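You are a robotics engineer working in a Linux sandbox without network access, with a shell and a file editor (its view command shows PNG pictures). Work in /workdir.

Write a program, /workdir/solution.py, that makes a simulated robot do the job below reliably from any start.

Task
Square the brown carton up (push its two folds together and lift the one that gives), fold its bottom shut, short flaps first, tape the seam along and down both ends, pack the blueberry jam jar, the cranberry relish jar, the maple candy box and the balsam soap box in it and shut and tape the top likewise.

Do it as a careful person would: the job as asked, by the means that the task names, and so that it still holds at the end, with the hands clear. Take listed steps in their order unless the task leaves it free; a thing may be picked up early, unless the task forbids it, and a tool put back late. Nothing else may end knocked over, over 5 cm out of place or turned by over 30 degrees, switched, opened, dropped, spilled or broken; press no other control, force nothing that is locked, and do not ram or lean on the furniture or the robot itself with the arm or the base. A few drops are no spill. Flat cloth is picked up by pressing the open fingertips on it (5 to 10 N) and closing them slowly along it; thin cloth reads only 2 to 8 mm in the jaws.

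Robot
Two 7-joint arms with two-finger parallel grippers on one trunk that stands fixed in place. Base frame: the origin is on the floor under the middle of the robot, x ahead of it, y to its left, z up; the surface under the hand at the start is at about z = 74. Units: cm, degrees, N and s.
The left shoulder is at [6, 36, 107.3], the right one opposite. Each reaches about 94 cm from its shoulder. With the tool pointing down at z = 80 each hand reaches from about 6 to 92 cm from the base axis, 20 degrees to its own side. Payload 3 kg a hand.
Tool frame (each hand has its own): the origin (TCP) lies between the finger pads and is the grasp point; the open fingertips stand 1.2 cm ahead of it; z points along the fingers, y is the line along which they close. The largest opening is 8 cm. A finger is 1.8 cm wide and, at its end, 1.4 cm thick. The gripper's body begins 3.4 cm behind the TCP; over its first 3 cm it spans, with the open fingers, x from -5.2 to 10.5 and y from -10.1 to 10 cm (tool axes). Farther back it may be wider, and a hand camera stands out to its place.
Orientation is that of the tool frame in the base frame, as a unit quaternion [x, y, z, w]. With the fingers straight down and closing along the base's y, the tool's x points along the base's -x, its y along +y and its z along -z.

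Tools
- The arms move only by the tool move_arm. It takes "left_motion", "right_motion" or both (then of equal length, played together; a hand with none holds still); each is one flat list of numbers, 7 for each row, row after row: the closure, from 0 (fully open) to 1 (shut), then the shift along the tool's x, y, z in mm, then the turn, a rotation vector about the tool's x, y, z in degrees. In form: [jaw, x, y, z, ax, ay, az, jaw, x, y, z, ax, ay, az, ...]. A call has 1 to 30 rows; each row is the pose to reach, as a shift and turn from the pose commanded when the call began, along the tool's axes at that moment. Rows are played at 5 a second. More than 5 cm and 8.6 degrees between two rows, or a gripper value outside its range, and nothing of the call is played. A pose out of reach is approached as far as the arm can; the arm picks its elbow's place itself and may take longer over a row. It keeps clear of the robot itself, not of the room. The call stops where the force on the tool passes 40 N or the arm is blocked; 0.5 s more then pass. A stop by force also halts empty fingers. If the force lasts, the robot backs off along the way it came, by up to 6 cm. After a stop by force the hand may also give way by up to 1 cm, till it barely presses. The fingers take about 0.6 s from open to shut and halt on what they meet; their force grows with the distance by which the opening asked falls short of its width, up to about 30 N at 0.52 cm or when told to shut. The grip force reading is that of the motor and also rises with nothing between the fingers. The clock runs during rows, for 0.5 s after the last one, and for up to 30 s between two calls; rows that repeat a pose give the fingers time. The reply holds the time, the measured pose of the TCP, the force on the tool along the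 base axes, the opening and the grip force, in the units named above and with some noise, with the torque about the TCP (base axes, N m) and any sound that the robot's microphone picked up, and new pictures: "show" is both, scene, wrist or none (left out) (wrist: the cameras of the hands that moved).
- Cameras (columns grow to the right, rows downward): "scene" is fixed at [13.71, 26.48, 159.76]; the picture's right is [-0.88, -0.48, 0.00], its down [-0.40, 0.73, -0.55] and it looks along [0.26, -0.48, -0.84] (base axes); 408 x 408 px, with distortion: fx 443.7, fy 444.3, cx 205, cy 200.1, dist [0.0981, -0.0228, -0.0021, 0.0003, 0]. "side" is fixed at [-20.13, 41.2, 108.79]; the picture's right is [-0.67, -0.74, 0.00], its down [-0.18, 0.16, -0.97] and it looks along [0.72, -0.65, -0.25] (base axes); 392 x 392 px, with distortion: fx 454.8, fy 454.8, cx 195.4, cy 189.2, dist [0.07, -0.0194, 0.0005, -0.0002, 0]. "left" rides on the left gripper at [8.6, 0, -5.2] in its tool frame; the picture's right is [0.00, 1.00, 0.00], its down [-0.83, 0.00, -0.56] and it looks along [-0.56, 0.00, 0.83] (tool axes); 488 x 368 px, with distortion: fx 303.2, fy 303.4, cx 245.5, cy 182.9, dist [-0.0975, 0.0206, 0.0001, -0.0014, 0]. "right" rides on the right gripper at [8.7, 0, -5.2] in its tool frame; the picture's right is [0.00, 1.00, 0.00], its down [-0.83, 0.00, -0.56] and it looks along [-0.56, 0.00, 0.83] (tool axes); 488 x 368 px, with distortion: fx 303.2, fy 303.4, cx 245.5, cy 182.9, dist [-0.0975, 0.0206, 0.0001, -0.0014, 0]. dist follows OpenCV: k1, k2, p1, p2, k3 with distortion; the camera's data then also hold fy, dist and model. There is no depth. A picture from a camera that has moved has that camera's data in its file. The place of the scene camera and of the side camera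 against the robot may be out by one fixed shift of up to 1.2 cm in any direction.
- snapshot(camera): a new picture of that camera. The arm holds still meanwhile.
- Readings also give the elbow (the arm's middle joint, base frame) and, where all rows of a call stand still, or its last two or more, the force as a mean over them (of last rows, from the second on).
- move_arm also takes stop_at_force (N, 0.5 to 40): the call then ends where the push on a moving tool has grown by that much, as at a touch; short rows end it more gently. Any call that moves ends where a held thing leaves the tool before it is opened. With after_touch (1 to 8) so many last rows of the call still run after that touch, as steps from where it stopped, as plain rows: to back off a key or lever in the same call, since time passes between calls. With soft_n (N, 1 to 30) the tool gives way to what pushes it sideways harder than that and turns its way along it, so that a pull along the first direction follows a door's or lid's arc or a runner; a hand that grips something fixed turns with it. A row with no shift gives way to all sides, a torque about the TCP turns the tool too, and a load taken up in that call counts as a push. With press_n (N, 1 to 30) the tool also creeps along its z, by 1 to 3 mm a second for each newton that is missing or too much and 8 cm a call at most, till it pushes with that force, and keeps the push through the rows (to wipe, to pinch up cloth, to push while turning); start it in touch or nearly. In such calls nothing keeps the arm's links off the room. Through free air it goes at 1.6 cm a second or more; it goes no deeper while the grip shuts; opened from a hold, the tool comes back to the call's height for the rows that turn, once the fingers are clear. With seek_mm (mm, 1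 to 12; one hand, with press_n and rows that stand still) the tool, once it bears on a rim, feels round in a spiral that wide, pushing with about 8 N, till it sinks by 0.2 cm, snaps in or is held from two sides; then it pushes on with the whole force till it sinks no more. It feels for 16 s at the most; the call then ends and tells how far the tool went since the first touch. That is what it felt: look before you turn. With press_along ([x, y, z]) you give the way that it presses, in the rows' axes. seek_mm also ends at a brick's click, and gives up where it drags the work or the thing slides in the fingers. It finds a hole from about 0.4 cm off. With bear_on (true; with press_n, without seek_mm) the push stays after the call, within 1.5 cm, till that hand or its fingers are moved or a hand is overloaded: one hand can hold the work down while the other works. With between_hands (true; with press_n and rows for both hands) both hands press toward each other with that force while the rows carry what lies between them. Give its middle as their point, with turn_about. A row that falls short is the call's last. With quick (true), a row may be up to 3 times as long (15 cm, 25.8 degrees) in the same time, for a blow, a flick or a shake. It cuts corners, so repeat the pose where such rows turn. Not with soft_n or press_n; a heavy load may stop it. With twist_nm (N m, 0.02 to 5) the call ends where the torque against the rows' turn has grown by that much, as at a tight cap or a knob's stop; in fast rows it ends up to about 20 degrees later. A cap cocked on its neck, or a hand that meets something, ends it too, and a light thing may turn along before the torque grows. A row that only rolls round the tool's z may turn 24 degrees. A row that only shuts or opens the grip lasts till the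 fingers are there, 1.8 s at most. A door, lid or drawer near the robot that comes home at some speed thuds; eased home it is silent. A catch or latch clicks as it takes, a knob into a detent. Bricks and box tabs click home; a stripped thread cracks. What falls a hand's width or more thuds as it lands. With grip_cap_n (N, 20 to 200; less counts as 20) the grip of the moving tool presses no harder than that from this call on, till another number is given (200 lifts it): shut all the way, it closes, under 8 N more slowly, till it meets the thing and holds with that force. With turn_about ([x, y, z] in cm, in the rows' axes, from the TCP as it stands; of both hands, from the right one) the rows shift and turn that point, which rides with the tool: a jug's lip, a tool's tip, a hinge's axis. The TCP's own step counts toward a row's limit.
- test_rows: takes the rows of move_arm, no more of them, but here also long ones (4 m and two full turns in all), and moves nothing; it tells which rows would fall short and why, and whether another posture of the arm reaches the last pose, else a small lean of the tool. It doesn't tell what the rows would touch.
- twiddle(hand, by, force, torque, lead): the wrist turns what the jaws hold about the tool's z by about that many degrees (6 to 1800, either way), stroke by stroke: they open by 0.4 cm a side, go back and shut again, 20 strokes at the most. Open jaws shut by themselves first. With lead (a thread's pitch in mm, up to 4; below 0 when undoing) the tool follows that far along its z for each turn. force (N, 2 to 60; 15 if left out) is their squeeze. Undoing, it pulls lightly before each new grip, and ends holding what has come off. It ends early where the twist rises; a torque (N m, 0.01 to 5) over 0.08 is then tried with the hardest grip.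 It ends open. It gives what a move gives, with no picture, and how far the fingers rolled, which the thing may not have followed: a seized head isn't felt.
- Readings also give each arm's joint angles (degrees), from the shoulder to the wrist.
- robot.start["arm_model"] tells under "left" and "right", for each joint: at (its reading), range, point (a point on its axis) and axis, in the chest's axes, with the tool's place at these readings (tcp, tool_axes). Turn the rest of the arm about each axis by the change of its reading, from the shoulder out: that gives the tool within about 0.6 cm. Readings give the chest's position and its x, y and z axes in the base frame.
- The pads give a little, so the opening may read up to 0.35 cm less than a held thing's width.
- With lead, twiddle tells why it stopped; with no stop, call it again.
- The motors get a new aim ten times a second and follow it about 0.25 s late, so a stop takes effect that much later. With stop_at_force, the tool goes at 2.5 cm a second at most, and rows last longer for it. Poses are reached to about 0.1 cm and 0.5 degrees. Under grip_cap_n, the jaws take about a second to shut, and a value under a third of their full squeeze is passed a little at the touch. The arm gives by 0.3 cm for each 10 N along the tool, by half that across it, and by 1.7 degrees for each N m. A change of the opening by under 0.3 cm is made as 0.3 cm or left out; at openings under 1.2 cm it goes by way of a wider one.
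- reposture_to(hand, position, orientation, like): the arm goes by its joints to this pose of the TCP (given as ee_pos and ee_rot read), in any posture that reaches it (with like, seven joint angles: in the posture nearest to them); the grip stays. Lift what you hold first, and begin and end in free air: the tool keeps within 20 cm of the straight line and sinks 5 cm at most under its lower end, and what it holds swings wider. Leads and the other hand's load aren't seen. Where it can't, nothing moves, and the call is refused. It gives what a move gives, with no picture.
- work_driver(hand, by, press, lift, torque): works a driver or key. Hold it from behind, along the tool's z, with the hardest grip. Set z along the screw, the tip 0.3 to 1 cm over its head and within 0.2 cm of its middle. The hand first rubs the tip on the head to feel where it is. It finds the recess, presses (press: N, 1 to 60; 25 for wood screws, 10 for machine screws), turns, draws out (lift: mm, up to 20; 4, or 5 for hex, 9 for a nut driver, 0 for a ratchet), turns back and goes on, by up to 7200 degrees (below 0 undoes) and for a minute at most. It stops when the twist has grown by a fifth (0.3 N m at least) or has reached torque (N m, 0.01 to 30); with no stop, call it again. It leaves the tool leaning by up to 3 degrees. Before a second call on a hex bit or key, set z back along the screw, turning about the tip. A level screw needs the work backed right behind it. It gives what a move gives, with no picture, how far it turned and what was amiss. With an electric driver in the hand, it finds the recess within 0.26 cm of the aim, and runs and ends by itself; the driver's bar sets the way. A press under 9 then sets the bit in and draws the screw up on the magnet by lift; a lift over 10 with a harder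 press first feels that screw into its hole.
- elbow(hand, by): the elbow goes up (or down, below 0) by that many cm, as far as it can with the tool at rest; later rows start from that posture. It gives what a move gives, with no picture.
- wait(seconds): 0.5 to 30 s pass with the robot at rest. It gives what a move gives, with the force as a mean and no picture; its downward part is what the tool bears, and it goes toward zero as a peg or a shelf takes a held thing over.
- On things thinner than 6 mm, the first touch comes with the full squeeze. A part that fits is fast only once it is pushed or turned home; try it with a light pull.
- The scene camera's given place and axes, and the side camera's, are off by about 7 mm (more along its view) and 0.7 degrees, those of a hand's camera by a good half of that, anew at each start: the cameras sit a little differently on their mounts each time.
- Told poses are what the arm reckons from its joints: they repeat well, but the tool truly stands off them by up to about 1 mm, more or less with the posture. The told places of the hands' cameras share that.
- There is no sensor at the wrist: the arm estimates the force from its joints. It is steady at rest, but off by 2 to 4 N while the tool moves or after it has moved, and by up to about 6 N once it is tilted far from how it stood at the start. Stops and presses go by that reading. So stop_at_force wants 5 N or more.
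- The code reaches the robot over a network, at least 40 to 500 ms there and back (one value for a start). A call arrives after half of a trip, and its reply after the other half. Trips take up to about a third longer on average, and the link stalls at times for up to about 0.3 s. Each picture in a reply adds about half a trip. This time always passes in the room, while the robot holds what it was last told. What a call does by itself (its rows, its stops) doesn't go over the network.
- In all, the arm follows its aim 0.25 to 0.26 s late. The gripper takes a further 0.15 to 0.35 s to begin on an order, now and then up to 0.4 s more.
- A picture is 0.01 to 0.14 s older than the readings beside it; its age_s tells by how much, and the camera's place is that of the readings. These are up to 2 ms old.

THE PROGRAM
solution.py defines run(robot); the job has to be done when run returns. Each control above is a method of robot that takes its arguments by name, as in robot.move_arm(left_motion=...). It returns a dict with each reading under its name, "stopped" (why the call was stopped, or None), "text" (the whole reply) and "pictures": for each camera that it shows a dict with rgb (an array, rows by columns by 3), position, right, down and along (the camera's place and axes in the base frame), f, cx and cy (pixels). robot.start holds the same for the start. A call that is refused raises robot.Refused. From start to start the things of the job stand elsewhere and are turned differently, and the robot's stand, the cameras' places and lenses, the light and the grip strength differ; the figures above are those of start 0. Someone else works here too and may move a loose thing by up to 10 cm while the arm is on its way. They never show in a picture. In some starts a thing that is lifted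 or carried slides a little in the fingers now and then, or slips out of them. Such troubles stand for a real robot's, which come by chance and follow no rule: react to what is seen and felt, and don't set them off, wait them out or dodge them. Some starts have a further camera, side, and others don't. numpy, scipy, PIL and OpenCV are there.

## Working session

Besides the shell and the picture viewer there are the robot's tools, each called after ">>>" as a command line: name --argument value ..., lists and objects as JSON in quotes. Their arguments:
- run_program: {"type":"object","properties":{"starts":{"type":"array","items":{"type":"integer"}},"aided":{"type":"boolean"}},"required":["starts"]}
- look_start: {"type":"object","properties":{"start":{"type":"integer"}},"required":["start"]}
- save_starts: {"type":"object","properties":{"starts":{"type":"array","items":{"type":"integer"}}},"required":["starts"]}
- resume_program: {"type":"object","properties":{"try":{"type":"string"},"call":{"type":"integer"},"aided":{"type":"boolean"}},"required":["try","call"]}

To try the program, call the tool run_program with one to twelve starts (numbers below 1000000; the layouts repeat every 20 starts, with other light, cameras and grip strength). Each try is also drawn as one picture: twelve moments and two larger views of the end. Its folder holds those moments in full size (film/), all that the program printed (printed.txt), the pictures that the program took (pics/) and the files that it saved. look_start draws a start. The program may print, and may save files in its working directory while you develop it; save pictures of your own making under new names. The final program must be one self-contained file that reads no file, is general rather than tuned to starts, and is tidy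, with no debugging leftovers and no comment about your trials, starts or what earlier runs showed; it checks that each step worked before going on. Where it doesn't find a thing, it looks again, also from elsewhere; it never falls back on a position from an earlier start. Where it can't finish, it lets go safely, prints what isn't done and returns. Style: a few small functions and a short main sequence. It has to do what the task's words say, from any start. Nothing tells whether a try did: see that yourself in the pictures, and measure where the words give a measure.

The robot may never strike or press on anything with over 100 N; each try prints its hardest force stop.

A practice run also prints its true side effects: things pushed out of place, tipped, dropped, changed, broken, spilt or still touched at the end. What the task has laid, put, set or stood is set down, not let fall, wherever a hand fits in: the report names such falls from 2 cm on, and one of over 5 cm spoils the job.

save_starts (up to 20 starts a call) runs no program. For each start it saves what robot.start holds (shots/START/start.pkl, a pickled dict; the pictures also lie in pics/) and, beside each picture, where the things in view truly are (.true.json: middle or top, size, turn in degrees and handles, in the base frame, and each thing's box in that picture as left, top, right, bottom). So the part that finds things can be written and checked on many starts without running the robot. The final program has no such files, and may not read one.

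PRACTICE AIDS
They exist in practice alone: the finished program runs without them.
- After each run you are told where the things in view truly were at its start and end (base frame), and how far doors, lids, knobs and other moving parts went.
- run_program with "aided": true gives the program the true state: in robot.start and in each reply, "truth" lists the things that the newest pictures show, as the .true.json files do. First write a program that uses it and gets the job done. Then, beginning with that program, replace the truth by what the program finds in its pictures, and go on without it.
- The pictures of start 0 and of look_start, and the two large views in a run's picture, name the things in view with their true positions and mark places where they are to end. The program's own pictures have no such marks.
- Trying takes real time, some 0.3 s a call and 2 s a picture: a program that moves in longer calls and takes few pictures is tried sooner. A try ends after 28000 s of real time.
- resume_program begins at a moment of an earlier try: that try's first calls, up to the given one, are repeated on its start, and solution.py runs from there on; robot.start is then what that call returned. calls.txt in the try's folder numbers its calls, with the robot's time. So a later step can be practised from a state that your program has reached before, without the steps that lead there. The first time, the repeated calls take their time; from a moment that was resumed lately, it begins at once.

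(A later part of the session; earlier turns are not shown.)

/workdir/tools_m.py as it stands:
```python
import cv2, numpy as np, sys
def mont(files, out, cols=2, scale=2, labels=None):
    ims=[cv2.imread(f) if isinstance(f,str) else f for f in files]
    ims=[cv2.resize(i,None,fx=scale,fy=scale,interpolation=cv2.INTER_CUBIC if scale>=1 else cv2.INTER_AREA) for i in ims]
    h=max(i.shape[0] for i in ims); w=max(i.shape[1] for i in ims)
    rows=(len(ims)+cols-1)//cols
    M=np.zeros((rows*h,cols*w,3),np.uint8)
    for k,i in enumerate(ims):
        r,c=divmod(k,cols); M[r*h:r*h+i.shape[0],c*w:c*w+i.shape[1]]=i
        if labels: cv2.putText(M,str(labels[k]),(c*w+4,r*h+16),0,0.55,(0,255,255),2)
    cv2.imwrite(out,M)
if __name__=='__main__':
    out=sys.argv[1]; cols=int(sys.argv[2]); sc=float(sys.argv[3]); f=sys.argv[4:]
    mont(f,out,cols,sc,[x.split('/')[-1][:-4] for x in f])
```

```bash
cd /workdir; cat eb2.py
```

```text
class Box:
    def __init__(s,c,yaw,zt): s.c=V(c[0],c[1],0); s.yaw=yaw; s.u=hd(yaw); s.t=np.cross(Z,s.u); s.zt=zt
    def at(s,a,b,z): return s.c+s.u*a+s.t*b+Z*(s.zt+z)
def chk(g,r,tag=''):
    g.say(tag); assert not r['stopped'] and 'out of reach' not in r['text']
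SIDE={'left':0,'right':22}
def short_pose(b,h,al,gap=0,lean=12):
    n=-SG[h]*b.u; r=5 if al<75 else 3.6
    side=SIDE[h]; R=rot(b.u,-side)@frame(-Z*cs(lean)+n*sn(lean),-b.u); s=np.sign(R[:,1]@n)
    p=b.at(SG[h]*11,-2,-0.35)+r*(Z*cs(al)+n*sn(al))+(0.35+gap)*(Z*sn(al)-n*cs(al))
    return (p-R@V(-0.9*(side>0),s*(5.4 if al<90-lean else 4),1.2),R,0)
def fold_short(g,b):
    P=lambda h,a,gap=0:short_pose(b,h,a,gap)
    g.move(**{h:[(P(h,0,1.5)[0]+Z*6,*P(h,0)[1:]),P(h,0,1.5)] for h in H})
    chk(g,g.move(**{h:[P(h,a) for a in(0,15,30,45,60,77,79,90,105,120,135,150,160,168,168)] for h in H},step=1),'short')
    g.move(**{h:[P(h,a) for a in(150,130,110,90,79)]+[(P(h,79)[0]+Z*12+SG[h]*b.u*4,)] for h in H},step=1.5)
def long_pose(b,h,al,gap=0):
    n=-SG[h]*b.t; lean={'left':30,'right':40}[h]; r=5.5 if al<60 else 4.5
    R=frame(-Z*cs(lean)+n*sn(lean),-b.u); s=np.sign(R[:,0]@n)
    p=b.at({'left':3,'right':-4}[h],SG[h]*7.5,0)+r*(Z*cs(al)+n*sn(al))+(0.35+gap)*(Z*sn(al)-n*cs(al))
    return (p-R@V(s*(0.9 if al<90-lean else -0.9),0,1.2),R,0)
def fold_long(g,b):
    P=lambda h,a,gap=0:long_pose(b,h,a,gap)
    g.move(**{h:[(b.at(SG[h]*13,SG[h]*12,15),P(h,0)[1],0),(P(h,0,1.5)[0]+Z*7,),P(h,0,1.5)] for h in H})
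    chk(g,g.move(**{h:[P(h,a) for a in(0,12,24,35,48,61,75,85,96,96)] for h in H},step=0.8),'long')
    p=P('left',96)[0]
    chk(g,g.move(left=[(p+Z*3,),hold_pose(b,2.5,-25,50,6,-1),hold_pose(b,-0.8,-25,50,6,-0.3)],step=1,turn=6),'hold')
    p=P('right',96)[0]
    chk(g,g.move(right=[(p+Z*3+b.t,),(p+Z*8+b.t*8,)],step=2))
def hold_pose(b,z,yaw=45,lean=35,s=4.5,v=0):
    f=rot(Z,yaw)@b.t; R=frame(-Z*cs(lean)+f*sn(lean),np.cross(Z,f))
    return (b.at(s,v,0.35+z)-R@V(0.9,0,1.2),R,0)
def gun_pose(b,s,z,ph,v=0):
    xg=-(cs(ph)*b.u+sn(ph)*Z); yg=cs(ph)*Z-sn(ph)*b.u; zg=np.cross(xg,yg)
    return (b.at(s,v,0.35+z)-18.65*xg+3.35*yg-0.3*zg,frame(-zg*cs(16)+xg*sn(16),yg),1)
```

```bash
cd /workdir && for f in e16 e17 e18 e20 e21 e22 e23; do echo "=== $f"; cat $f.py; done
```

```text
=== e16
def gp(b,s,z,ph,fs=0,fz=0):
    """roller centre at (s,z) while the carton pushes it with (fs,fz)"""
    l=V(18.65*cs(ph)-3.35*sn(ph),18.65*sn(ph)+3.35*cs(ph)); m=V(-l[1],l[0]); F=V(fs,fz)
    e=0.04*F+0.00055*m*(m@F)
    return gun_pose(b,s-e[0],z-e[1],ph)
def ok(g,r,tag=''):
    g.say(tag); assert not r['stopped'] and 'out of reach' not in r['text']
def prep(g):
    g.tr('',('side','scene')); T=g.truth
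    fl={h:T[f'brown carton {h} bottom flap'] for h in H}
    ax=V(*fl['left']['axis']); n=np.cross(ax,Z)
    P={h:V(*fl[h]['pivot'][:2],98.3) for h in H}
    R=frame(-Z,-n)
    g.move(left=[(g.pos('left')+Z*6,None,0.6)]); g.repose('left',P['left']+Z*8,R,[17,12,5,104,-1,64,22])
    g.move(left=[(P['left']+Z*6,R,0.6),(P['left'],R,0.6)],right=[(P['right']+Z*6,R,0.6),(P['right'],R,0.6)],step=2)
    g.move(left=[(None,None,1)]*5,right=[(None,None,1)]*5)
    def at(c,yaw,th,z):
        u=hd(yaw); w=rot(Z,th)@u; return {h:(V(*c,z)+u*SG[h]*11+np.cross(Z,w)*-SG[h]*0.17,frame(-Z,np.cross(Z,w)),1) for h in H}
    c=(44,-26)
    W=[at((44,-21),-90,90,98.8),at((44,-23),-100,95,98.8),at((44,-25),-106,100,98.8),at(c,-112,103,98.8),at(c,-112,90,98.8),at(c,-112,90,98.3)]
    ok(g,g.move(**{h:[w[h] for w in W] for h in H},step=1.5,turn=5))
    g.move(left=[(None,None,0.6)]*4,right=[(None,None,0.6)]*4)
    g.move(**{h:[(g.cmd[h][0]+Z*4,)] for h in H})
    b=Box(c,-112,92.65)
    fold_short(g,b); fold_long(g,b); g.tr('long',('side',))
    gc=V(53.19,-55.7,76.7); gx=hd(23.3); gy=np.cross(Z,gx); grip=gc-4.5*gx-1.8*gy; R=frame(-Z*cs(15)+gx*sn(15),gy)
    ok(g,g.move(right=[(b.at(20,18,12),),(grip+Z*22,R,0.4)]))
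    ok(g,g.move(right=[(grip-R[:,2]*5,),(grip,)],step=2)); g.grip('right',1,6); g.say()
    ok(g,g.move(right=[(grip+Z*2,),(grip+Z*15,)],step=1.5)); g.tr('lift',('side',))
    ok(g,g.move(right=[(grip+Z*26,),gun_pose(b,24,3,70,8)],step=2.5,turn=6))
    ok(g,g.move(right=[gun_pose(b,8,4,90,7),gun_pose(b,-6,4,90,7),gun_pose(b,-16,3,100)],step=2.5,turn=6)); g.tr('up',('side','scene'))
def run(robot):
    g=Rig(robot); prep(g); taping(g)
def taping(g):
    g.joints=False; g.tr('',('side',)); t=g.truth['brown carton']; print(t,g.truth.get('brown carton inside'))
    b=Box(g.truth['brown carton inside']['top'][:2],g.truth["brown carton inside"]["yaw"],92.65)
    g.jaw['left']=0; B=np.array([b.u,b.t,Z])
    def go(W,tag,cams=('side',),**kw):
        r=g.move(right=[gp(b,*w) for w in W],**kw); F=g.F('right'); e=g.pos('right')-g.cmd['right'][0]; T=np.array(r['right_wrist_torque'])
        print(tag,W[-1],'F',B@F,'T',(B@T)[1].round(2),'o',r['right_opening'],'FL',B@g.F('left'),np.round(r['right_elbow']))
        if cams: g.tr('   ',cams); t=g.truth.get('red tape gun'); t and print('    gun',B@(V(*t['centre'])-g.pos('right')),[n for n in g.truth if 'tape' in n])
        assert not r['stopped'] and 'out of reach' not in r['text']
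    go([(-16,3,100),(-15,-5.5,115),(-13.2,-5.5,115)],'pre',(),step=1.5)
    for f in(2,4,6): go([(-12.55,-5.5,115,-f)]*2,'wall',(),step=0.4)
    go([(-12.55,-4.5,115,-4,-2)],'up',('scene',),step=0.4)
    go([(-12.55,-3,105,-3,-2),(-12.55,-2,90,-3,-2)],'up',(),step=1,turn=4)
    go([(-12.55,-0.3,90,-3,-2)],'up',('scene',),step=0.5)
    go([(-12.2,0.6,90,-3,0),(-11.6,1.15,95,-3,3),(-11,1.25,100,-3,6)],'edge',(),step=0.5,turn=4)
    go([(-8,1.2,100,-2,8)],'top',(),step=0.6)
    go([(-7,1.2,100,-2,8)],'top',('scene','side'),step=0.6)
    ok(g,g.move(left=[hold_pose(b,2.0,-25,50,6,-0.3)],step=1)); g.tr('lifted',('side',))
    ok(g,g.move(left=[hold_pose(b,2.0,0,50,2,-5.5),hold_pose(b,-0.7,0,50,2,-5.5)],step=1.5)); g.tr('side',('scene',))
    go([(4,1.2,90,-2,8)],'top',(),step=0.8)
    go([(11,1.2,70,-2,8)],'top',step=0.8,turn=4)
    go([(11.6,1.1,60,0,8),(12.2,0.6,45,4,6),(12.55,-0.3,35,6,3)],'edge',step=1,turn=4)
    go([(12.55,-3,30,6,2),(12.55,-5.5,30,6,2)],'down',step=0.6)
    for ph in(45,52,58,66): go([(12.55,-5.5,ph,4,2)],'cut',step=1,turn=3)
    go([(14,-5.5,66),(16,-3,66),(18,6,66)],'away',('side','scene'),step=0.7)
=== e17
def gp(b,s,z,ph,fs=0,fz=0):
    """roller centre at (s,z) while the carton pushes it with (fs,fz)"""
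    l=V(18.65*cs(ph)-3.35*sn(ph),18.65*sn(ph)+3.35*cs(ph)); m=V(-l[1],l[0]); F=V(fs,fz)
    e=0.04*F+0.00055*m*(m@F)
    return gun_pose(b,s-e[0]+0.25*cs(ph),z-e[1]+0.25*sn(ph),ph)
def ok(g,r,tag=''):
    assert not r['stopped'] and 'out of reach' not in r['text']
def run(robot):
    g=Rig(robot); g.joints=False; b=Box((43.4,-26.1),-112,92.65)
    g.jaw['left']=0; B=np.array([b.u,b.t,Z]); g.cmd['left']=hold_pose(b,-0.8,-25,50,6,-0.3)[:2]
    def go(W,tag,cams=('side',),**kw):
        r=g.move(right=[gp(b,*w) for w in W],**kw); F=g.F('right'); T=np.array(r['right_wrist_torque'])
        print(tag,W[-1],'F',B@F,'T',(B@T)[1].round(2),'o',r['right_opening'],'FL',B@g.F('left'))
        if cams: g.tr('   ',cams)
        ok(g,r)
    go([(-16,3,100),(-15,-5.5,115),(-13.2,-5.5,115)],'pre',(),step=1.5)
    go([(-12.55,-5.5,115,-4)]*3,'wall',(),step=0.4)
    go([(-12.55,-4.5,112,-3.5,-1),(-12.55,-2.5,100,-3,-1),(-12.55,-0.8,90,-3,-1)],'up',(),step=0.6,turn=4)
    go([(-11.85,0,80),(-11.6,0.6,74),(-11.1,1.1,70),(-10.8,1.5,70),(-10.6,1.5,70),(-10.5,1.2,70,0,5),(-10.4,1.2,70,0,5)],'over',(),step=0.4,turn=4)
    go([(-9.3,1.2,76,-1,5)],'top',(),step=0.6)
    ok(g,g.move(left=[hold_pose(b,2.0,-25,50,6,-0.3),hold_pose(b,2.0,0,50,2,-5.8),hold_pose(b,-1.0,0,50,2,-5.8)],step=1.5))
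    go([(0,1.2,72,-1,5)],'top',(),step=0.8,turn=4)
    go([(10.5,1.2,68,-1,5)],'top',step=0.8,turn=4)
    go([(11.4,1.0,68),(12.3,0.9,68),(12.9,0.4,68),(12.9,-0.3,66),(11.5,-0.8,62)],'edge',step=0.7,turn=4)
    go([(11.45,-0.8,50),(11.4,-0.8,32)],'turn',step=1,turn=4)
    go([(11.4,-3,30)],'down',step=0.6)
    go([(11.4,-5.5,30)],'down',step=0.6)
    for s in(15,17,19,21): go([(s,-5.5,35)],'away',('side',) if s in(19,) else (),step=0.7)
    go([(20,4,66)],'away',('side','scene'),step=1.5)
    ok(g,g.move(left=[hold_pose(b,4,0,50,2,-5.8),hold_pose(b,12,0,30,-12,-6)],step=2))
    gc=V(53.19,-55.7,76.7); gx=hd(23.3); gy=np.cross(Z,gx); grip=gc-4.5*gx-1.8*gy; R=frame(-Z*cs(16)+gx*sn(16),gy)
    ok(g,g.move(right=[gun_pose(b,24,3,70,8),(grip+Z*26,R),(grip+Z*3,)],step=2.5,turn=6)); g.tr('',('side',)); print(g.truth.get('red tape gun'))
    g.move(right=[(grip,)],step=0.5); g.say(); g.grip('right',0.4,5); g.move(right=[(grip-R[:,2]*6,),(grip+Z*25,)]); g.tr('',('side',)); print(g.truth.get('red tape gun'))
=== e18
def gp(b,s,z,ph,fs=0,fz=0):
    """roller centre at (s,z) while the carton pushes it with (fs,fz)"""
    l=V(18.65*cs(ph)-3.35*sn(ph),18.65*sn(ph)+3.35*cs(ph)); m=V(-l[1],l[0]); F=V(fs,fz)
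    e=0.04*F+0.00055*m*(m@F)
    return gun_pose(b,s-e[0]+0.25*cs(ph),z-e[1]+0.25*sn(ph),ph)
def ok(g,r,tag=''):
    assert not r['stopped'] and 'out of reach' not in r['text']
def run(robot):
    g=Rig(robot); g.joints=False; b=Box((43.4,-26.1),-112,92.65)
    g.jaw['left']=0; B=np.array([b.u,b.t,Z]); g.cmd['left']=hold_pose(b,-1.0,0,50,2,-5.8)[:2]; g.cmd['right']=gp(b,11.4,-0.8,32)[:2]; g.fresh={}
    def go(W,tag,cams=('side',),**kw):
        r=g.move(right=[gp(b,*w) for w in W],**kw); F=g.F('right'); T=np.array(r['right_wrist_torque'])
        print(tag,W[-1],'F',B@F,'T',(B@T)[1].round(2),'o',r['right_opening'],'FL',B@g.F('left'))
        if cams: g.tr('   ',cams)
        ok(g,r)
    go([(10.6,-0.6,28)],'press',(),step=0.4)
    go([(10.0,-0.4,25)],'press',(),step=0.4)
    go([(10.0,-2,25)],'down',(),step=0.6)
    go([(10.0,-3.5,25)],'down',(),step=0.6)
    go([(14.5,-3.5,25)],'look',step=0.6)
    go([(12.6,-3.5,12),(11.2,-3.5,12)],'press12',(),step=0.6)
    go([(11.2,-5,12)],'down',(),step=0.6)
    go([(14.5,-5,12)],'look',step=0.6)
    go([(12.6,-5,0),(11.6,-5,0)],'press0',(),step=0.6)
    go([(11.6,-6.5,0)],'down',(),step=0.6)
    go([(15,-6,10),(20,-5,35),(20,4,66)],'away',step=1.5)
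=== e20
def rollpose(b,h,a,beta,z,gap=0):
    n=-SG[h]*b.u; w=rot(b.u,-a)@-Z
    R=frame_zx(n*cs(beta)+w*sn(beta),w*cs(beta)-n*sn(beta)); e=-0.9*np.sign(beta)
    return (b.c+Z*z-n*(11.35+gap)+w*e-R@V(e,0,1.2),R,0.2)
def run(robot):
    g=Rig(robot); g.joints=False; b=Box((43.5,-26.1),-112,92.65); g.tr('',('side',))
    like={'left':[-10,56,56,111,46,30,-126],'right':[54,45,-80,158,94,109,-168]}
    def play(W,tag,cams=('side',),**kw):
        r=g.move(**{h:[rollpose(b,h,*w) for w in W] for h in H},**kw); assert not r['stopped'] and not g.extra(r)
        g.truth={}; g.snap('side'); t=g.truth.get('brown carton'); print(tag,W[-1],r['time'],'F',g.F('left')@b.u,g.F('right')@b.u,t and (t['centre'],t['yaw'],t['tilt'],round(t['centre'][2]-W[-1][2],1)))
    for h in H:
        p,R,j=rollpose(b,h,0,25,100,7); g.repose(h,p,R,like[h])
    play([(0,25,100,7),(0,0,86.3,3)],'pre',step=2); g.joints=True; g.say()
    G=-0.6
    play([(0,0,86.3,0.5),(0,0,86.3,G),(0,0,86.3,G)],'clamp',step=0.5)
    play([(0,0,91,G)],'lift',step=1,turn=4)
    play([(x,0,91,G) for x in range(10,181,10)],'roll',turn=6)
    play([(180,0,91,G)]*15,'wait')
    for be in(4,8,12,18):
        play([(180,-be,91,G)],'tilt',turn=4)
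        play([(180,-be,91,G)]*10,'wait')
    play([(180,-18,82,G)],'down',step=1)
    play([(180,-18,80.3,G)],'down',step=0.5)
    play([(180,-18,80.3,0.6),(180,-18,82,3)],'free',step=0.6)
    play([(180,-18,100,7)],'up',step=2)
=== e21
def flap_pose(b,kind,h,al,side,gap=0,lean=None):
    """side +1: fingers on the outer face, -1: on the inner face"""
    if kind=='long':
        n=-SG[h]*b.t; L=lean or {'left':28,'right':40}[h]; P=b.at(SG[h]*2,SG[h]*7.5,0); R=frame(-Z*cs(L)+n*sn(L),-b.u)
    else:
        n=-SG[h]*b.u; L=lean or 40; P=b.at(SG[h]*11,0,-0.35); R=frame_zx(-Z*cs(L)+n*sn(L),n)
    d=Z*cs(al)+n*sn(al); e=side*(Z*sn(al)-n*cs(al)); back=-R[:,2]
    r=6.5 if back@e<0 else 6.5-1.5*min(1,back@e*2)
    k=0.9*abs(R[:,0]@e)
    if back@e<0: k=(0.9-(7.6-r)*(back@e))/(back@d)
    return (P+r*d+(k+gap+0.35*(side>0))*e-1.2*R[:,2],R,0.1)
def run(robot):
    g=Rig(robot); b=Box((43.9,-26.2),-113,85.45); g.tr('',('side','scene'))
    def play(kind,W,tag,**kw):
        r=g.move(**{h:[flap_pose(b,kind,h,*w) for w in W] for h in H},**kw); g.say(tag); assert not r['stopped'] and not g.extra(r)
        g.tr('  ',('side','scene'))
    for kind in('long',):
        P={h:flap_pose(b,kind,h,0,-1,1.2) for h in H}
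        chk(g,g.move(**{h:[(b.at(SG[h]*13,SG[h]*7,12),*P[h][1:]),(b.at(SG[h]*2,SG[h]*7,11),),(P[h][0]+Z*3.5,*P[h][1:]),P[h]] for h in H}),'pre')
        play(kind,[(-a,-1) for a in range(0,91,10)],'90',step=1)
        play(kind,[(-a,-1) for a in range(100,131,10)],'130',step=1)
        play(kind,[(-a,-1) for a in (140,150,158,158)],'158',step=1)
        play(kind,[(-a,-1) for a in range(150,69,-10)],'back',step=1.5)
        chk(g,g.move(**{h:[(g.cmd[h][0]+Z*10,)] for h in H}))
    g.tr('  ',('side','scene'))
=== e22
def flap_pose(b,kind,h,al,side,gap=0,lean=None):
    """side +1: fingers on the outer face, -1: on the inner face"""
    if kind=='long':
        n=-SG[h]*b.t; L=lean or {'left':28,'right':40}[h]; P=b.at(SG[h]*2,SG[h]*7.5,0); R=frame(-Z*cs(L)+n*sn(L),-b.u)
    else:
        n=-SG[h]*b.u; L=lean or 40; P=b.at(SG[h]*11,0,-0.35); R=frame_zx(-Z*cs(L)+n*sn(L),n)
    d=Z*cs(al)+n*sn(al); e=side*(Z*sn(al)-n*cs(al)); back=-R[:,2]
    r=6.5 if back@e<0 else 6.5-1.5*min(1,back@e*2)
    k=0.9*abs(R[:,0]@e)
    if back@e<0: k=(0.9-(7.6-r)*(back@e))/(back@d)
    return (P+r*d+(k+gap+0.35*(side>0))*e-1.2*R[:,2],R,0.1)

def tool(f,pitch):
    return frame_zx(-Z*cs(pitch)+f*sn(pitch),f*cs(pitch)+Z*sn(pitch))
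def run(robot):
    g=Rig(robot); b=Box((43.9,-26.2),-113.5,85.45); g.tr('',('side','scene'))
    def play(kind,W,tag,**kw):
        r=g.move(**{h:[flap_pose(b,kind,h,*w) for w in W] for h in H},**kw); g.say(tag); assert not r['stopped'] and not g.extra(r)
        g.tr('  ',('side',))
    kind='long'; P={h:flap_pose(b,kind,h,0,-1,1.2) for h in H}
    g.repose('right',b.at(15,12,17),P['right'][1],[13,13,-5,122,20,82,21])
    chk(g,g.move(**{h:[(b.at(SG[h]*13,SG[h]*9,13),*P[h][1:]),(b.at(SG[h]*2,SG[h]*7,11),),(P[h][0]+Z*3.5,*P[h][1:]),P[h]] for h in H}),'pre')
    play(kind,[(-a,-1) for a in range(0,91,10)],'90',step=1)
    play(kind,[(-a,-1) for a in (100,110,120,130,140,150,160,160)],'160',step=1)
    play(kind,[(-a,-1) for a in range(150,69,-10)],'back',step=1.5)
    chk(g,g.move(left=[(g.cmd['left'][0]+Z*6,),(V(48,-5,100),DOWN)],right=[(g.cmd['right'][0]+Z*8,),(V(48,-52,104),DOWN)]))
    g.tr('  ',('side','scene'))
    pack(g,b)
def pack(g,b):
    h='left'
    def carry(p,R,j0,path,p1,R1,j1):
        chk(g,g.move(left=[(V(*p[:2],94),R,j0),(p-R[:,2]*6,),(p,)],step=2.5),'at')
        g.grip(h,1,7,grip_cap_n=20); g.say('held')
        chk(g,g.move(left=[(p+Z*2,),(V(*p[:2],96),)]+path+[(V(*p1[:2],96),R1),(p1+Z*2,)],step=2.5),'over'); g.tr('',('side',))
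        r=g.move(left=[(p1,)],step=0.4,stop_at_force=6); g.say('down'); g.tr('',('side',)); print([(n,t['centre'],t.get('tilt')) for n,t in g.truth.items() if 'carton' not in n])
        g.grip(h,j1,5)
        chk(g,g.move(left=[(g.cmd[h][0]+Z*3,),(V(*p1[:2],96),)],step=2),'out'); g.tr('',('scene',))
    for c,sg in(((63.4,6.1),-1),((64.2,14.7),1)):
        carry(V(*c,79.8),tool(-X,18),0,[] if sg<0 else [(V(52,-8,96),tool(hd(80),18))],b.at(0,sg*3.3,0)*V(1,1,0)+Z*80.05,tool(sg*b.t,18),0.15)
    g.move(left=[(V(52,-8,96),tool(hd(80),18))])
    for c,yaw,L,sg in(((42,3.3),-137+360,9,1),((44.9,17.2),-153+360,7.5,-1)):
        f=hd(yaw); R1=rot(b.t,-sg*15)@tool(-b.t,0); print(R1[:,2]@b.u)
        carry(V(*c,76.9)-f*(L/2-0.7),tool(f,35),0.05,[],b.at(sg*5.7,2.3,-3.15),R1,0.28)
    g.tr('end',('side','scene'))
=== e23
def flap_pose(b,kind,h,al,side,gap=0,lean=None):
    """side +1: fingers on the outer face, -1: on the inner face"""
    if kind=='long':
        n=-SG[h]*b.t; L=lean or {'left':28,'right':40}[h]; P=b.at({'left':3,'right':-4}[h],SG[h]*7.5,0); R=frame(-Z*cs(L)+n*sn(L),-b.u); w=0.9; jaw=0; x=R[:,0]
    else:
        n=-SG[h]*b.u; L=lean or 40; P=b.at(SG[h]*11,0,-0.35); R=rot(b.u,-SIDE[h]*0.6)@frame(-Z*cs(L)+n*sn(L),-b.u); w=1.4; jaw=1; x=R[:,1]
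    d=Z*cs(al)+n*sn(al); e=side*(Z*sn(al)-n*cs(al)); back=-R[:,2]
    r=6.5 if back@e<0 else 6.5-2*min(1,back@e*1.5)
    k=w*abs(x@e)
    if back@e<0: k=(w-(7.6-r)*(back@e))/(back@d)
    return (P+r*d+(k+gap+0.35*(side>0))*e-1.2*R[:,2],R,jaw)
def run(robot):
    g=Rig(robot); b=Box((43.9,-26.0),-114,85.45)
    def play(kind,W,tag,**kw):
        r=g.move(**{h:[flap_pose(b,kind,h,*w) for w in W] for h in H},**kw); g.say(tag); g.tr('  ',('side',)); assert not r['stopped'] and not g.extra(r)
    kind='short'; P={h:flap_pose(b,kind,h,-90,1,0.5) for h in H}
    chk(g,g.move(**{h:[(b.at(SG[h]*25,0,10),*P[h][1:]),(P[h][0]+SG[h]*b.u*4,),P[h]] for h in H}),'pre'); g.tr('',('side','scene'))
    play(kind,[(a,1) for a in range(-90,1,10)],'0',step=1)
    play(kind,[(a,1) for a in range(10,41,10)],'40',step=1)
    play(kind,[(a,1) for a in range(30,-21,-10)],'back',step=1.5)
    chk(g,g.move(**{h:[(g.cmd[h][0]+Z*6,)] for h in H}))
    fold_short(g,b); g.tr('short',('side','scene'))
    kind='long'; P={h:flap_pose(b,kind,h,-90,1,0.5) for h in H}
    chk(g,g.move(**{h:[(b.at(SG[h]*12,SG[h]*14,10),*P[h][1:]),(P[h][0]+SG[h]*b.t*3.5+Z*8,),(P[h][0]+SG[h]*b.t*3.5,),P[h]] for h in H}),'pre'); g.tr('',('side','scene'))
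    play(kind,[(a,1) for a in range(-90,-39,10)],'-40',step=1)
    play(kind,[(a,1) for a in range(-30,31,10)],'30',step=1)
    play(kind,[(a,1) for a in (40,50,60,70,80,88,96,96)],'96',step=0.8)
    p=g.cmd['left'][0]
    chk(g,g.move(left=[(p+Z*3,),hold_pose(b,2.5,-25,50,6,-1),hold_pose(b,-1.0,-25,50,6,-0.3)],step=1,turn=6),'hold')
    p=g.cmd['right'][0]
    chk(g,g.move(right=[(p+Z*3+b.t,),(p+Z*8+b.t*8,)],step=2)); g.tr('',('side','scene'))
```

View /workdir/start0/pics/000_scene.png

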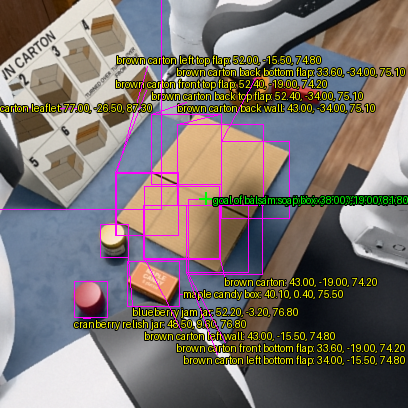

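```bash
cd /workdir && ls runs | tail -30; ls runs/045_start23 runs/045_start23/film; cat pr.sh last.sh lib0.py; cat runs/045_start23/printed.txt | cut -c1-260
```

```text
028_start14
029_start14
030_start14
031_start14
032_start14
033_start14
034_start14
035_start14
036_start14
037_start14
038_start14
039_start14
040_start14
041_start14
042_start14
043_start14
044_start15
044_start20
044_start23
044_start24
044_start26
044_start28
044_start29
044_start31
044_start33
044_start39
045_start23
045_start26
045_start29
045_start39
runs/045_start23:
calls.txt
film
film.png
free.png
keep_lying.txt
keep_scene.txt
keep_stood.txt
keep_true.txt
pics
printed.txt
solution.py

runs/045_start23/film:
00_0s.png
01_17s.png
02_37s.png
03_49s.png
04_63s.png
05_80s.png
06_97s.png
07_121s.png
08_137s.png
09_155s.png
10_184s.png
11_207s.png
#!/bin/bash
d=$(ls -d /workdir/runs/* | tail -1)
sed 's/bato=[-0-9]* //;s/rito=[-0-9]* //;s/leto=[-0-9]* //;s/riwa=[0-9]* //;s/bawa=[0-9]* //;s/) (\[.*//' $d/printed.txt | cut -c1-${2:-170} | head -${1:-40}
#!/bin/bash
# last.sh [camera] [cols] [scale]: montage of the newest run's pictures
d=$(ls -d /workdir/runs/* | tail -1); echo $d
python3 /workdir/tools_m.py /workdir/tmp/a.png ${2:-4} ${3:-1} $(ls $d/pics/*${1:-side}.png | grep -v /000_ | tail -${4:-16})
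import numpy as np, cv2, json, time
from scipy.spatial.transform import Rotation as Rot
np.set_printoptions(precision=2, suppress=True, linewidth=160)
X,Y,Z=np.eye(3)
def V(*a): return np.array(a,float)
def unit(v): v=np.asarray(v,float); return v/np.linalg.norm(v)
def rot(axis,deg): return Rot.from_rotvec(unit(axis)*np.radians(deg)).as_matrix()
def frame(z,y):
    z=unit(z); y=np.asarray(y,float); y=unit(y-z*(y@z)); return np.column_stack([np.cross(y,z),y,z])
def frame_zx(z,x):
    z=unit(z); x=np.asarray(x,float); x=unit(x-z*(x@z)); return np.column_stack([x,np.cross(z,x),z])
DOWN=frame(-Z,Y)
def down(yaw=0): return rot(Z,yaw)@DOWN
def rv(R): return np.degrees(Rot.from_matrix(R).as_rotvec())
class Rig:
    def __init__(s,robot):
        s.r=robot; s.last=robot.start; s.cmd={}; s.jaw={}; s.truth={}; s.fresh={'left':1,'right':1}
        for h in('left','right'):
            s.sync(h); s.jaw[h]=float(np.clip(1-s.last[h+'_opening']/8,0,1)) if s.last[h+'_gripper_force']<3 else 1.0
        s.note(robot.start)
    def note(s,r):
        if 'left_ee_pos' in r: s.last=r
        for t in r.get('truth') or []: s.truth[t['name']]=t
        return r
    def pos(s,h): return np.array(s.last[h+'_ee_pos'])
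    def R(s,h): return Rot.from_quat(s.last[h+'_ee_rot']).as_matrix()
    def F(s,h): return np.array(s.last[h+'_contact_force'])
    def sync(s,h): s.cmd[h]=(s.pos(h),s.R(h))
    def move(s,step=3.0,turn=8.0,show=None,**kw):
        """left/right: list of waypoints (pos,R,jaw), None keeps"""
        ways={h:kw.pop(h) for h in('left','right') if h in kw}
        n=max(len(w) for w in ways.values()); cur={h:(*s.cmd[h],s.jaw[h]) for h in ways}; rows={h:[] for h in ways}
        for i in range(n):
            nxt={}; k=1
            for h,w in ways.items():
                p=w[i] if i<len(w) else (None,None,None)
                p=tuple(p)+(None,)*(3-len(p))
                nxt[h]=tuple(c if q is None else q for c,q in zip(cur[h],p))
                k=max(k,np.linalg.norm(nxt[h][0]-cur[h][0])/step,np.linalg.norm(rv(cur[h][1].T@nxt[h][1]))/turn)
            k=int(np.ceil(k-1e-6))
            for h in ways:
                (p0,R0,j0),(p1,R1,j1)=cur[h],nxt[h]; w=Rot.from_matrix(R0.T@R1).as_rotvec()
                for t in np.arange(1,k+1)/k: rows[h].append((p0+(p1-p0)*t,R0@Rot.from_rotvec(w*t).as_matrix(),j0+(j1-j0)*t))
            cur=nxt
        N=len(next(iter(rows.values())))
        for a in range(0,N,30):
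            args=dict(kw)
            if show and a+30>=N: args['show']=show
            for h in ways:
                p0,R0=s.cmd[h]
                args[h+'_motion']=[float(v) for p,R,j in rows[h][a:a+30] for v in(j,*(R0.T@(p-p0)*10),*rv(R0.T@R))]
            r=s.note(s.r.move_arm(**args))
            for h in ways:
                p,R,j=rows[h][a:a+30][-1]; s.jaw[h]=j
                s.cmd[h]=(p,R)
                if r['stopped'] or 'press_n' in kw or 'soft_n' in kw: s.sync(h)
                elif s.fresh.pop(h,0) and np.linalg.norm(s.pos(h)-p)>0.2 and np.linalg.norm(s.F(h))<5: s.sync(h)
                elif s.extra(r): print('TEXT',s.extra(r)); s.sync(h) if (np.linalg.norm(s.pos(h)-p)>0.7 or np.linalg.norm(rv(s.R(h).T@R))>3) else None
            if r['stopped']:
                for h in('left','right'): s.sync(h)
                print('STOP',r['stopped'],s.extra(r)); break
            if 'out of reach' in r['text']:
                print('REACH',s.extra(r))
                for h in ways: s.sync(h)
                break
        return r
    def go(s,h,p=None,R=None,j=None,**kw): return s.move(**{h:[(p,R,j)]},**kw)
    def grip(s,h,j,n=4,**kw): 
        s.jaw[h]=j
        return s.move(**{h:[(None,None,j)]*n},**kw)
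    def snap(s,c): return s.note(s.r.snapshot(camera=c))['pictures'][c]
    def repose(s,h,p,R,like=None):
        kw={} if like is None else {'like':[float(v) for v in like]}
        r=s.note(s.r.reposture_to(hand=h,position=[float(v) for v in p],orientation=[float(v) for v in Rot.from_matrix(R).as_quat()],**kw)); s.sync(h); return r
    def say(s,tag=''):
        l=s.last
        print(f"{tag} t={l['time']}",*[f"| {h[0]} {s.pos(h)} err {s.pos(h)-s.cmd[h][0]} {np.linalg.norm(rv(s.R(h).T@s.cmd[h][1])):.1f} F{s.F(h)} o{l[h+'_opening']} g{l[h+'_gripper_force']}" for h in('left','right')],*([[round(v) for v in l[h+'_joint angles']] for h in('left','right')] if s.joints else []))
    joints=True
    def look_from(s,h,eye,target,up=None):
        """put the wrist camera at eye, looking at target; up = rough tool x"""
        a=unit(np.asarray(target,float)-eye); u=-X if up is None else np.asarray(up,float)
        u=unit(u-a*(u@a))
        z=0.83*a+0.56*u; x=0.83*u-0.56*a; R=frame_zx(z,x)
        return np.asarray(eye,float)-R@V(8.7,0,-5.2),R
    def extra(s,r): return [l for l in r['text'].split('\n') if not l.startswith(('time','left_','right_','chest','left joints','right joints','pictures','stops so far','stopped in'))]
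    def tr(s,tag='',cams=('scene',)):
        s.truth={}
        for c in cams: s.snap(c)
        o=[]
        for n,t in s.truth.items():
            n=n.replace('brown carton','').strip()
            if 'now' in t: o.append(''.join(w[:2] for w in n.replace(' flap','').split())+f"={t['now']:.0f}")
        t=s.truth.get('brown carton'); i=s.truth.get('brown carton inside')
        print(tag,' '.join(sorted(o)),t and (t['centre'],t['yaw'],t['tilt']),i and (i['top'],i['yaw']))
edge 21.5 work [  42.5  -26.  -112.     0. ] {'left': array([1.  , 1.  , 1.01]), 'right': array([0.99, 1.  , 1.01])}
{'left': array([-0.1 , -0.06,  0.  ]), 'right': array([0.21, 0.14, 0.  ])}
#17 KEEP scene t=28 | l [43.7 13.  95.9] F[ 1.  0. -3.] o8.0 [28, -10, 11, 151, -52, 40, -67] | r [ 38.6 -61.8  95.8] F[-2. -1.  1.] o8.0 [-17, -16, -30, 156, 45, 36, 71]
#24 took maple candy box [  37.03    0.15 -117.35    0.  ] ([37.0, 0.2], 63.0) o 4.9
#36 took blueberry jam jar [50.21 -1.85 15.81  0.  ] ([50.2, -1.7], -100.0) o 5.01
#45 sheet [ 37.11 -19.45] -92.5 0.8 ([37.0, -19.2], -93.0)
#53 sheet [ 46.5  -17.81] -95.8 0.88 ([46.4, -17.6], -96.0)
#67 locate [ 46.29 -19.14 -96.03   0.  ] 0.76 bawa=95 lewa=85 riwa=85 ([46.4, -17.9, 74.2], -96.0, 0) ([41.4, -17.4, 81.8], -96.0)
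#67 KEEP lying t=154 | l [ 46.  22. 110.] F[-1.  0. -0.] o6.7 [21, -23, -1, 138, -1, 64, 20] | r [ 50.7 -19.7 116.5] F[-1.  0.  0.] o8.0 [19, 6, -5, 96, 13, 110, 22]
#78 KEEP stood t=181 | l [ 46.  22. 110.] F[-1.  0.  1.] o2.4 [21, -23, -1, 138, 0, 65, 20] | r [ 46. -56. 110.] F[-0. -0. -0.] o8.0 [0, -20, -24, 134, -9, 65, -19]
#80 locate [ 44.65 -18.83 -85.69 -10.18] 0.93 bawa=100 lewa=80 riwa=80 ([36.9, -18.0, 87.1], -86.0, 90) ([44.6, -17.4, 92.1], -86.0)
#90 locate [  42.52  -26.1  -112.04    0.27] 0.93 bawa=90 lewa=90 riwa=90 ([35.3, -23.1, 87.1], -112.0, 90) ([42.4, -26.0, 92.1], -112.0)
#90 KEEP true t=207 | l [ 46.  22. 110.] F[-0.  1.  0.] o3.6 [21, -23, -2, 138, -1, 64, 20] | r [ 46.4 -27.  121.7] F[-2. -0.  2.] o8.0 [9, -5, -3, 102, 12, 115, 23]
```

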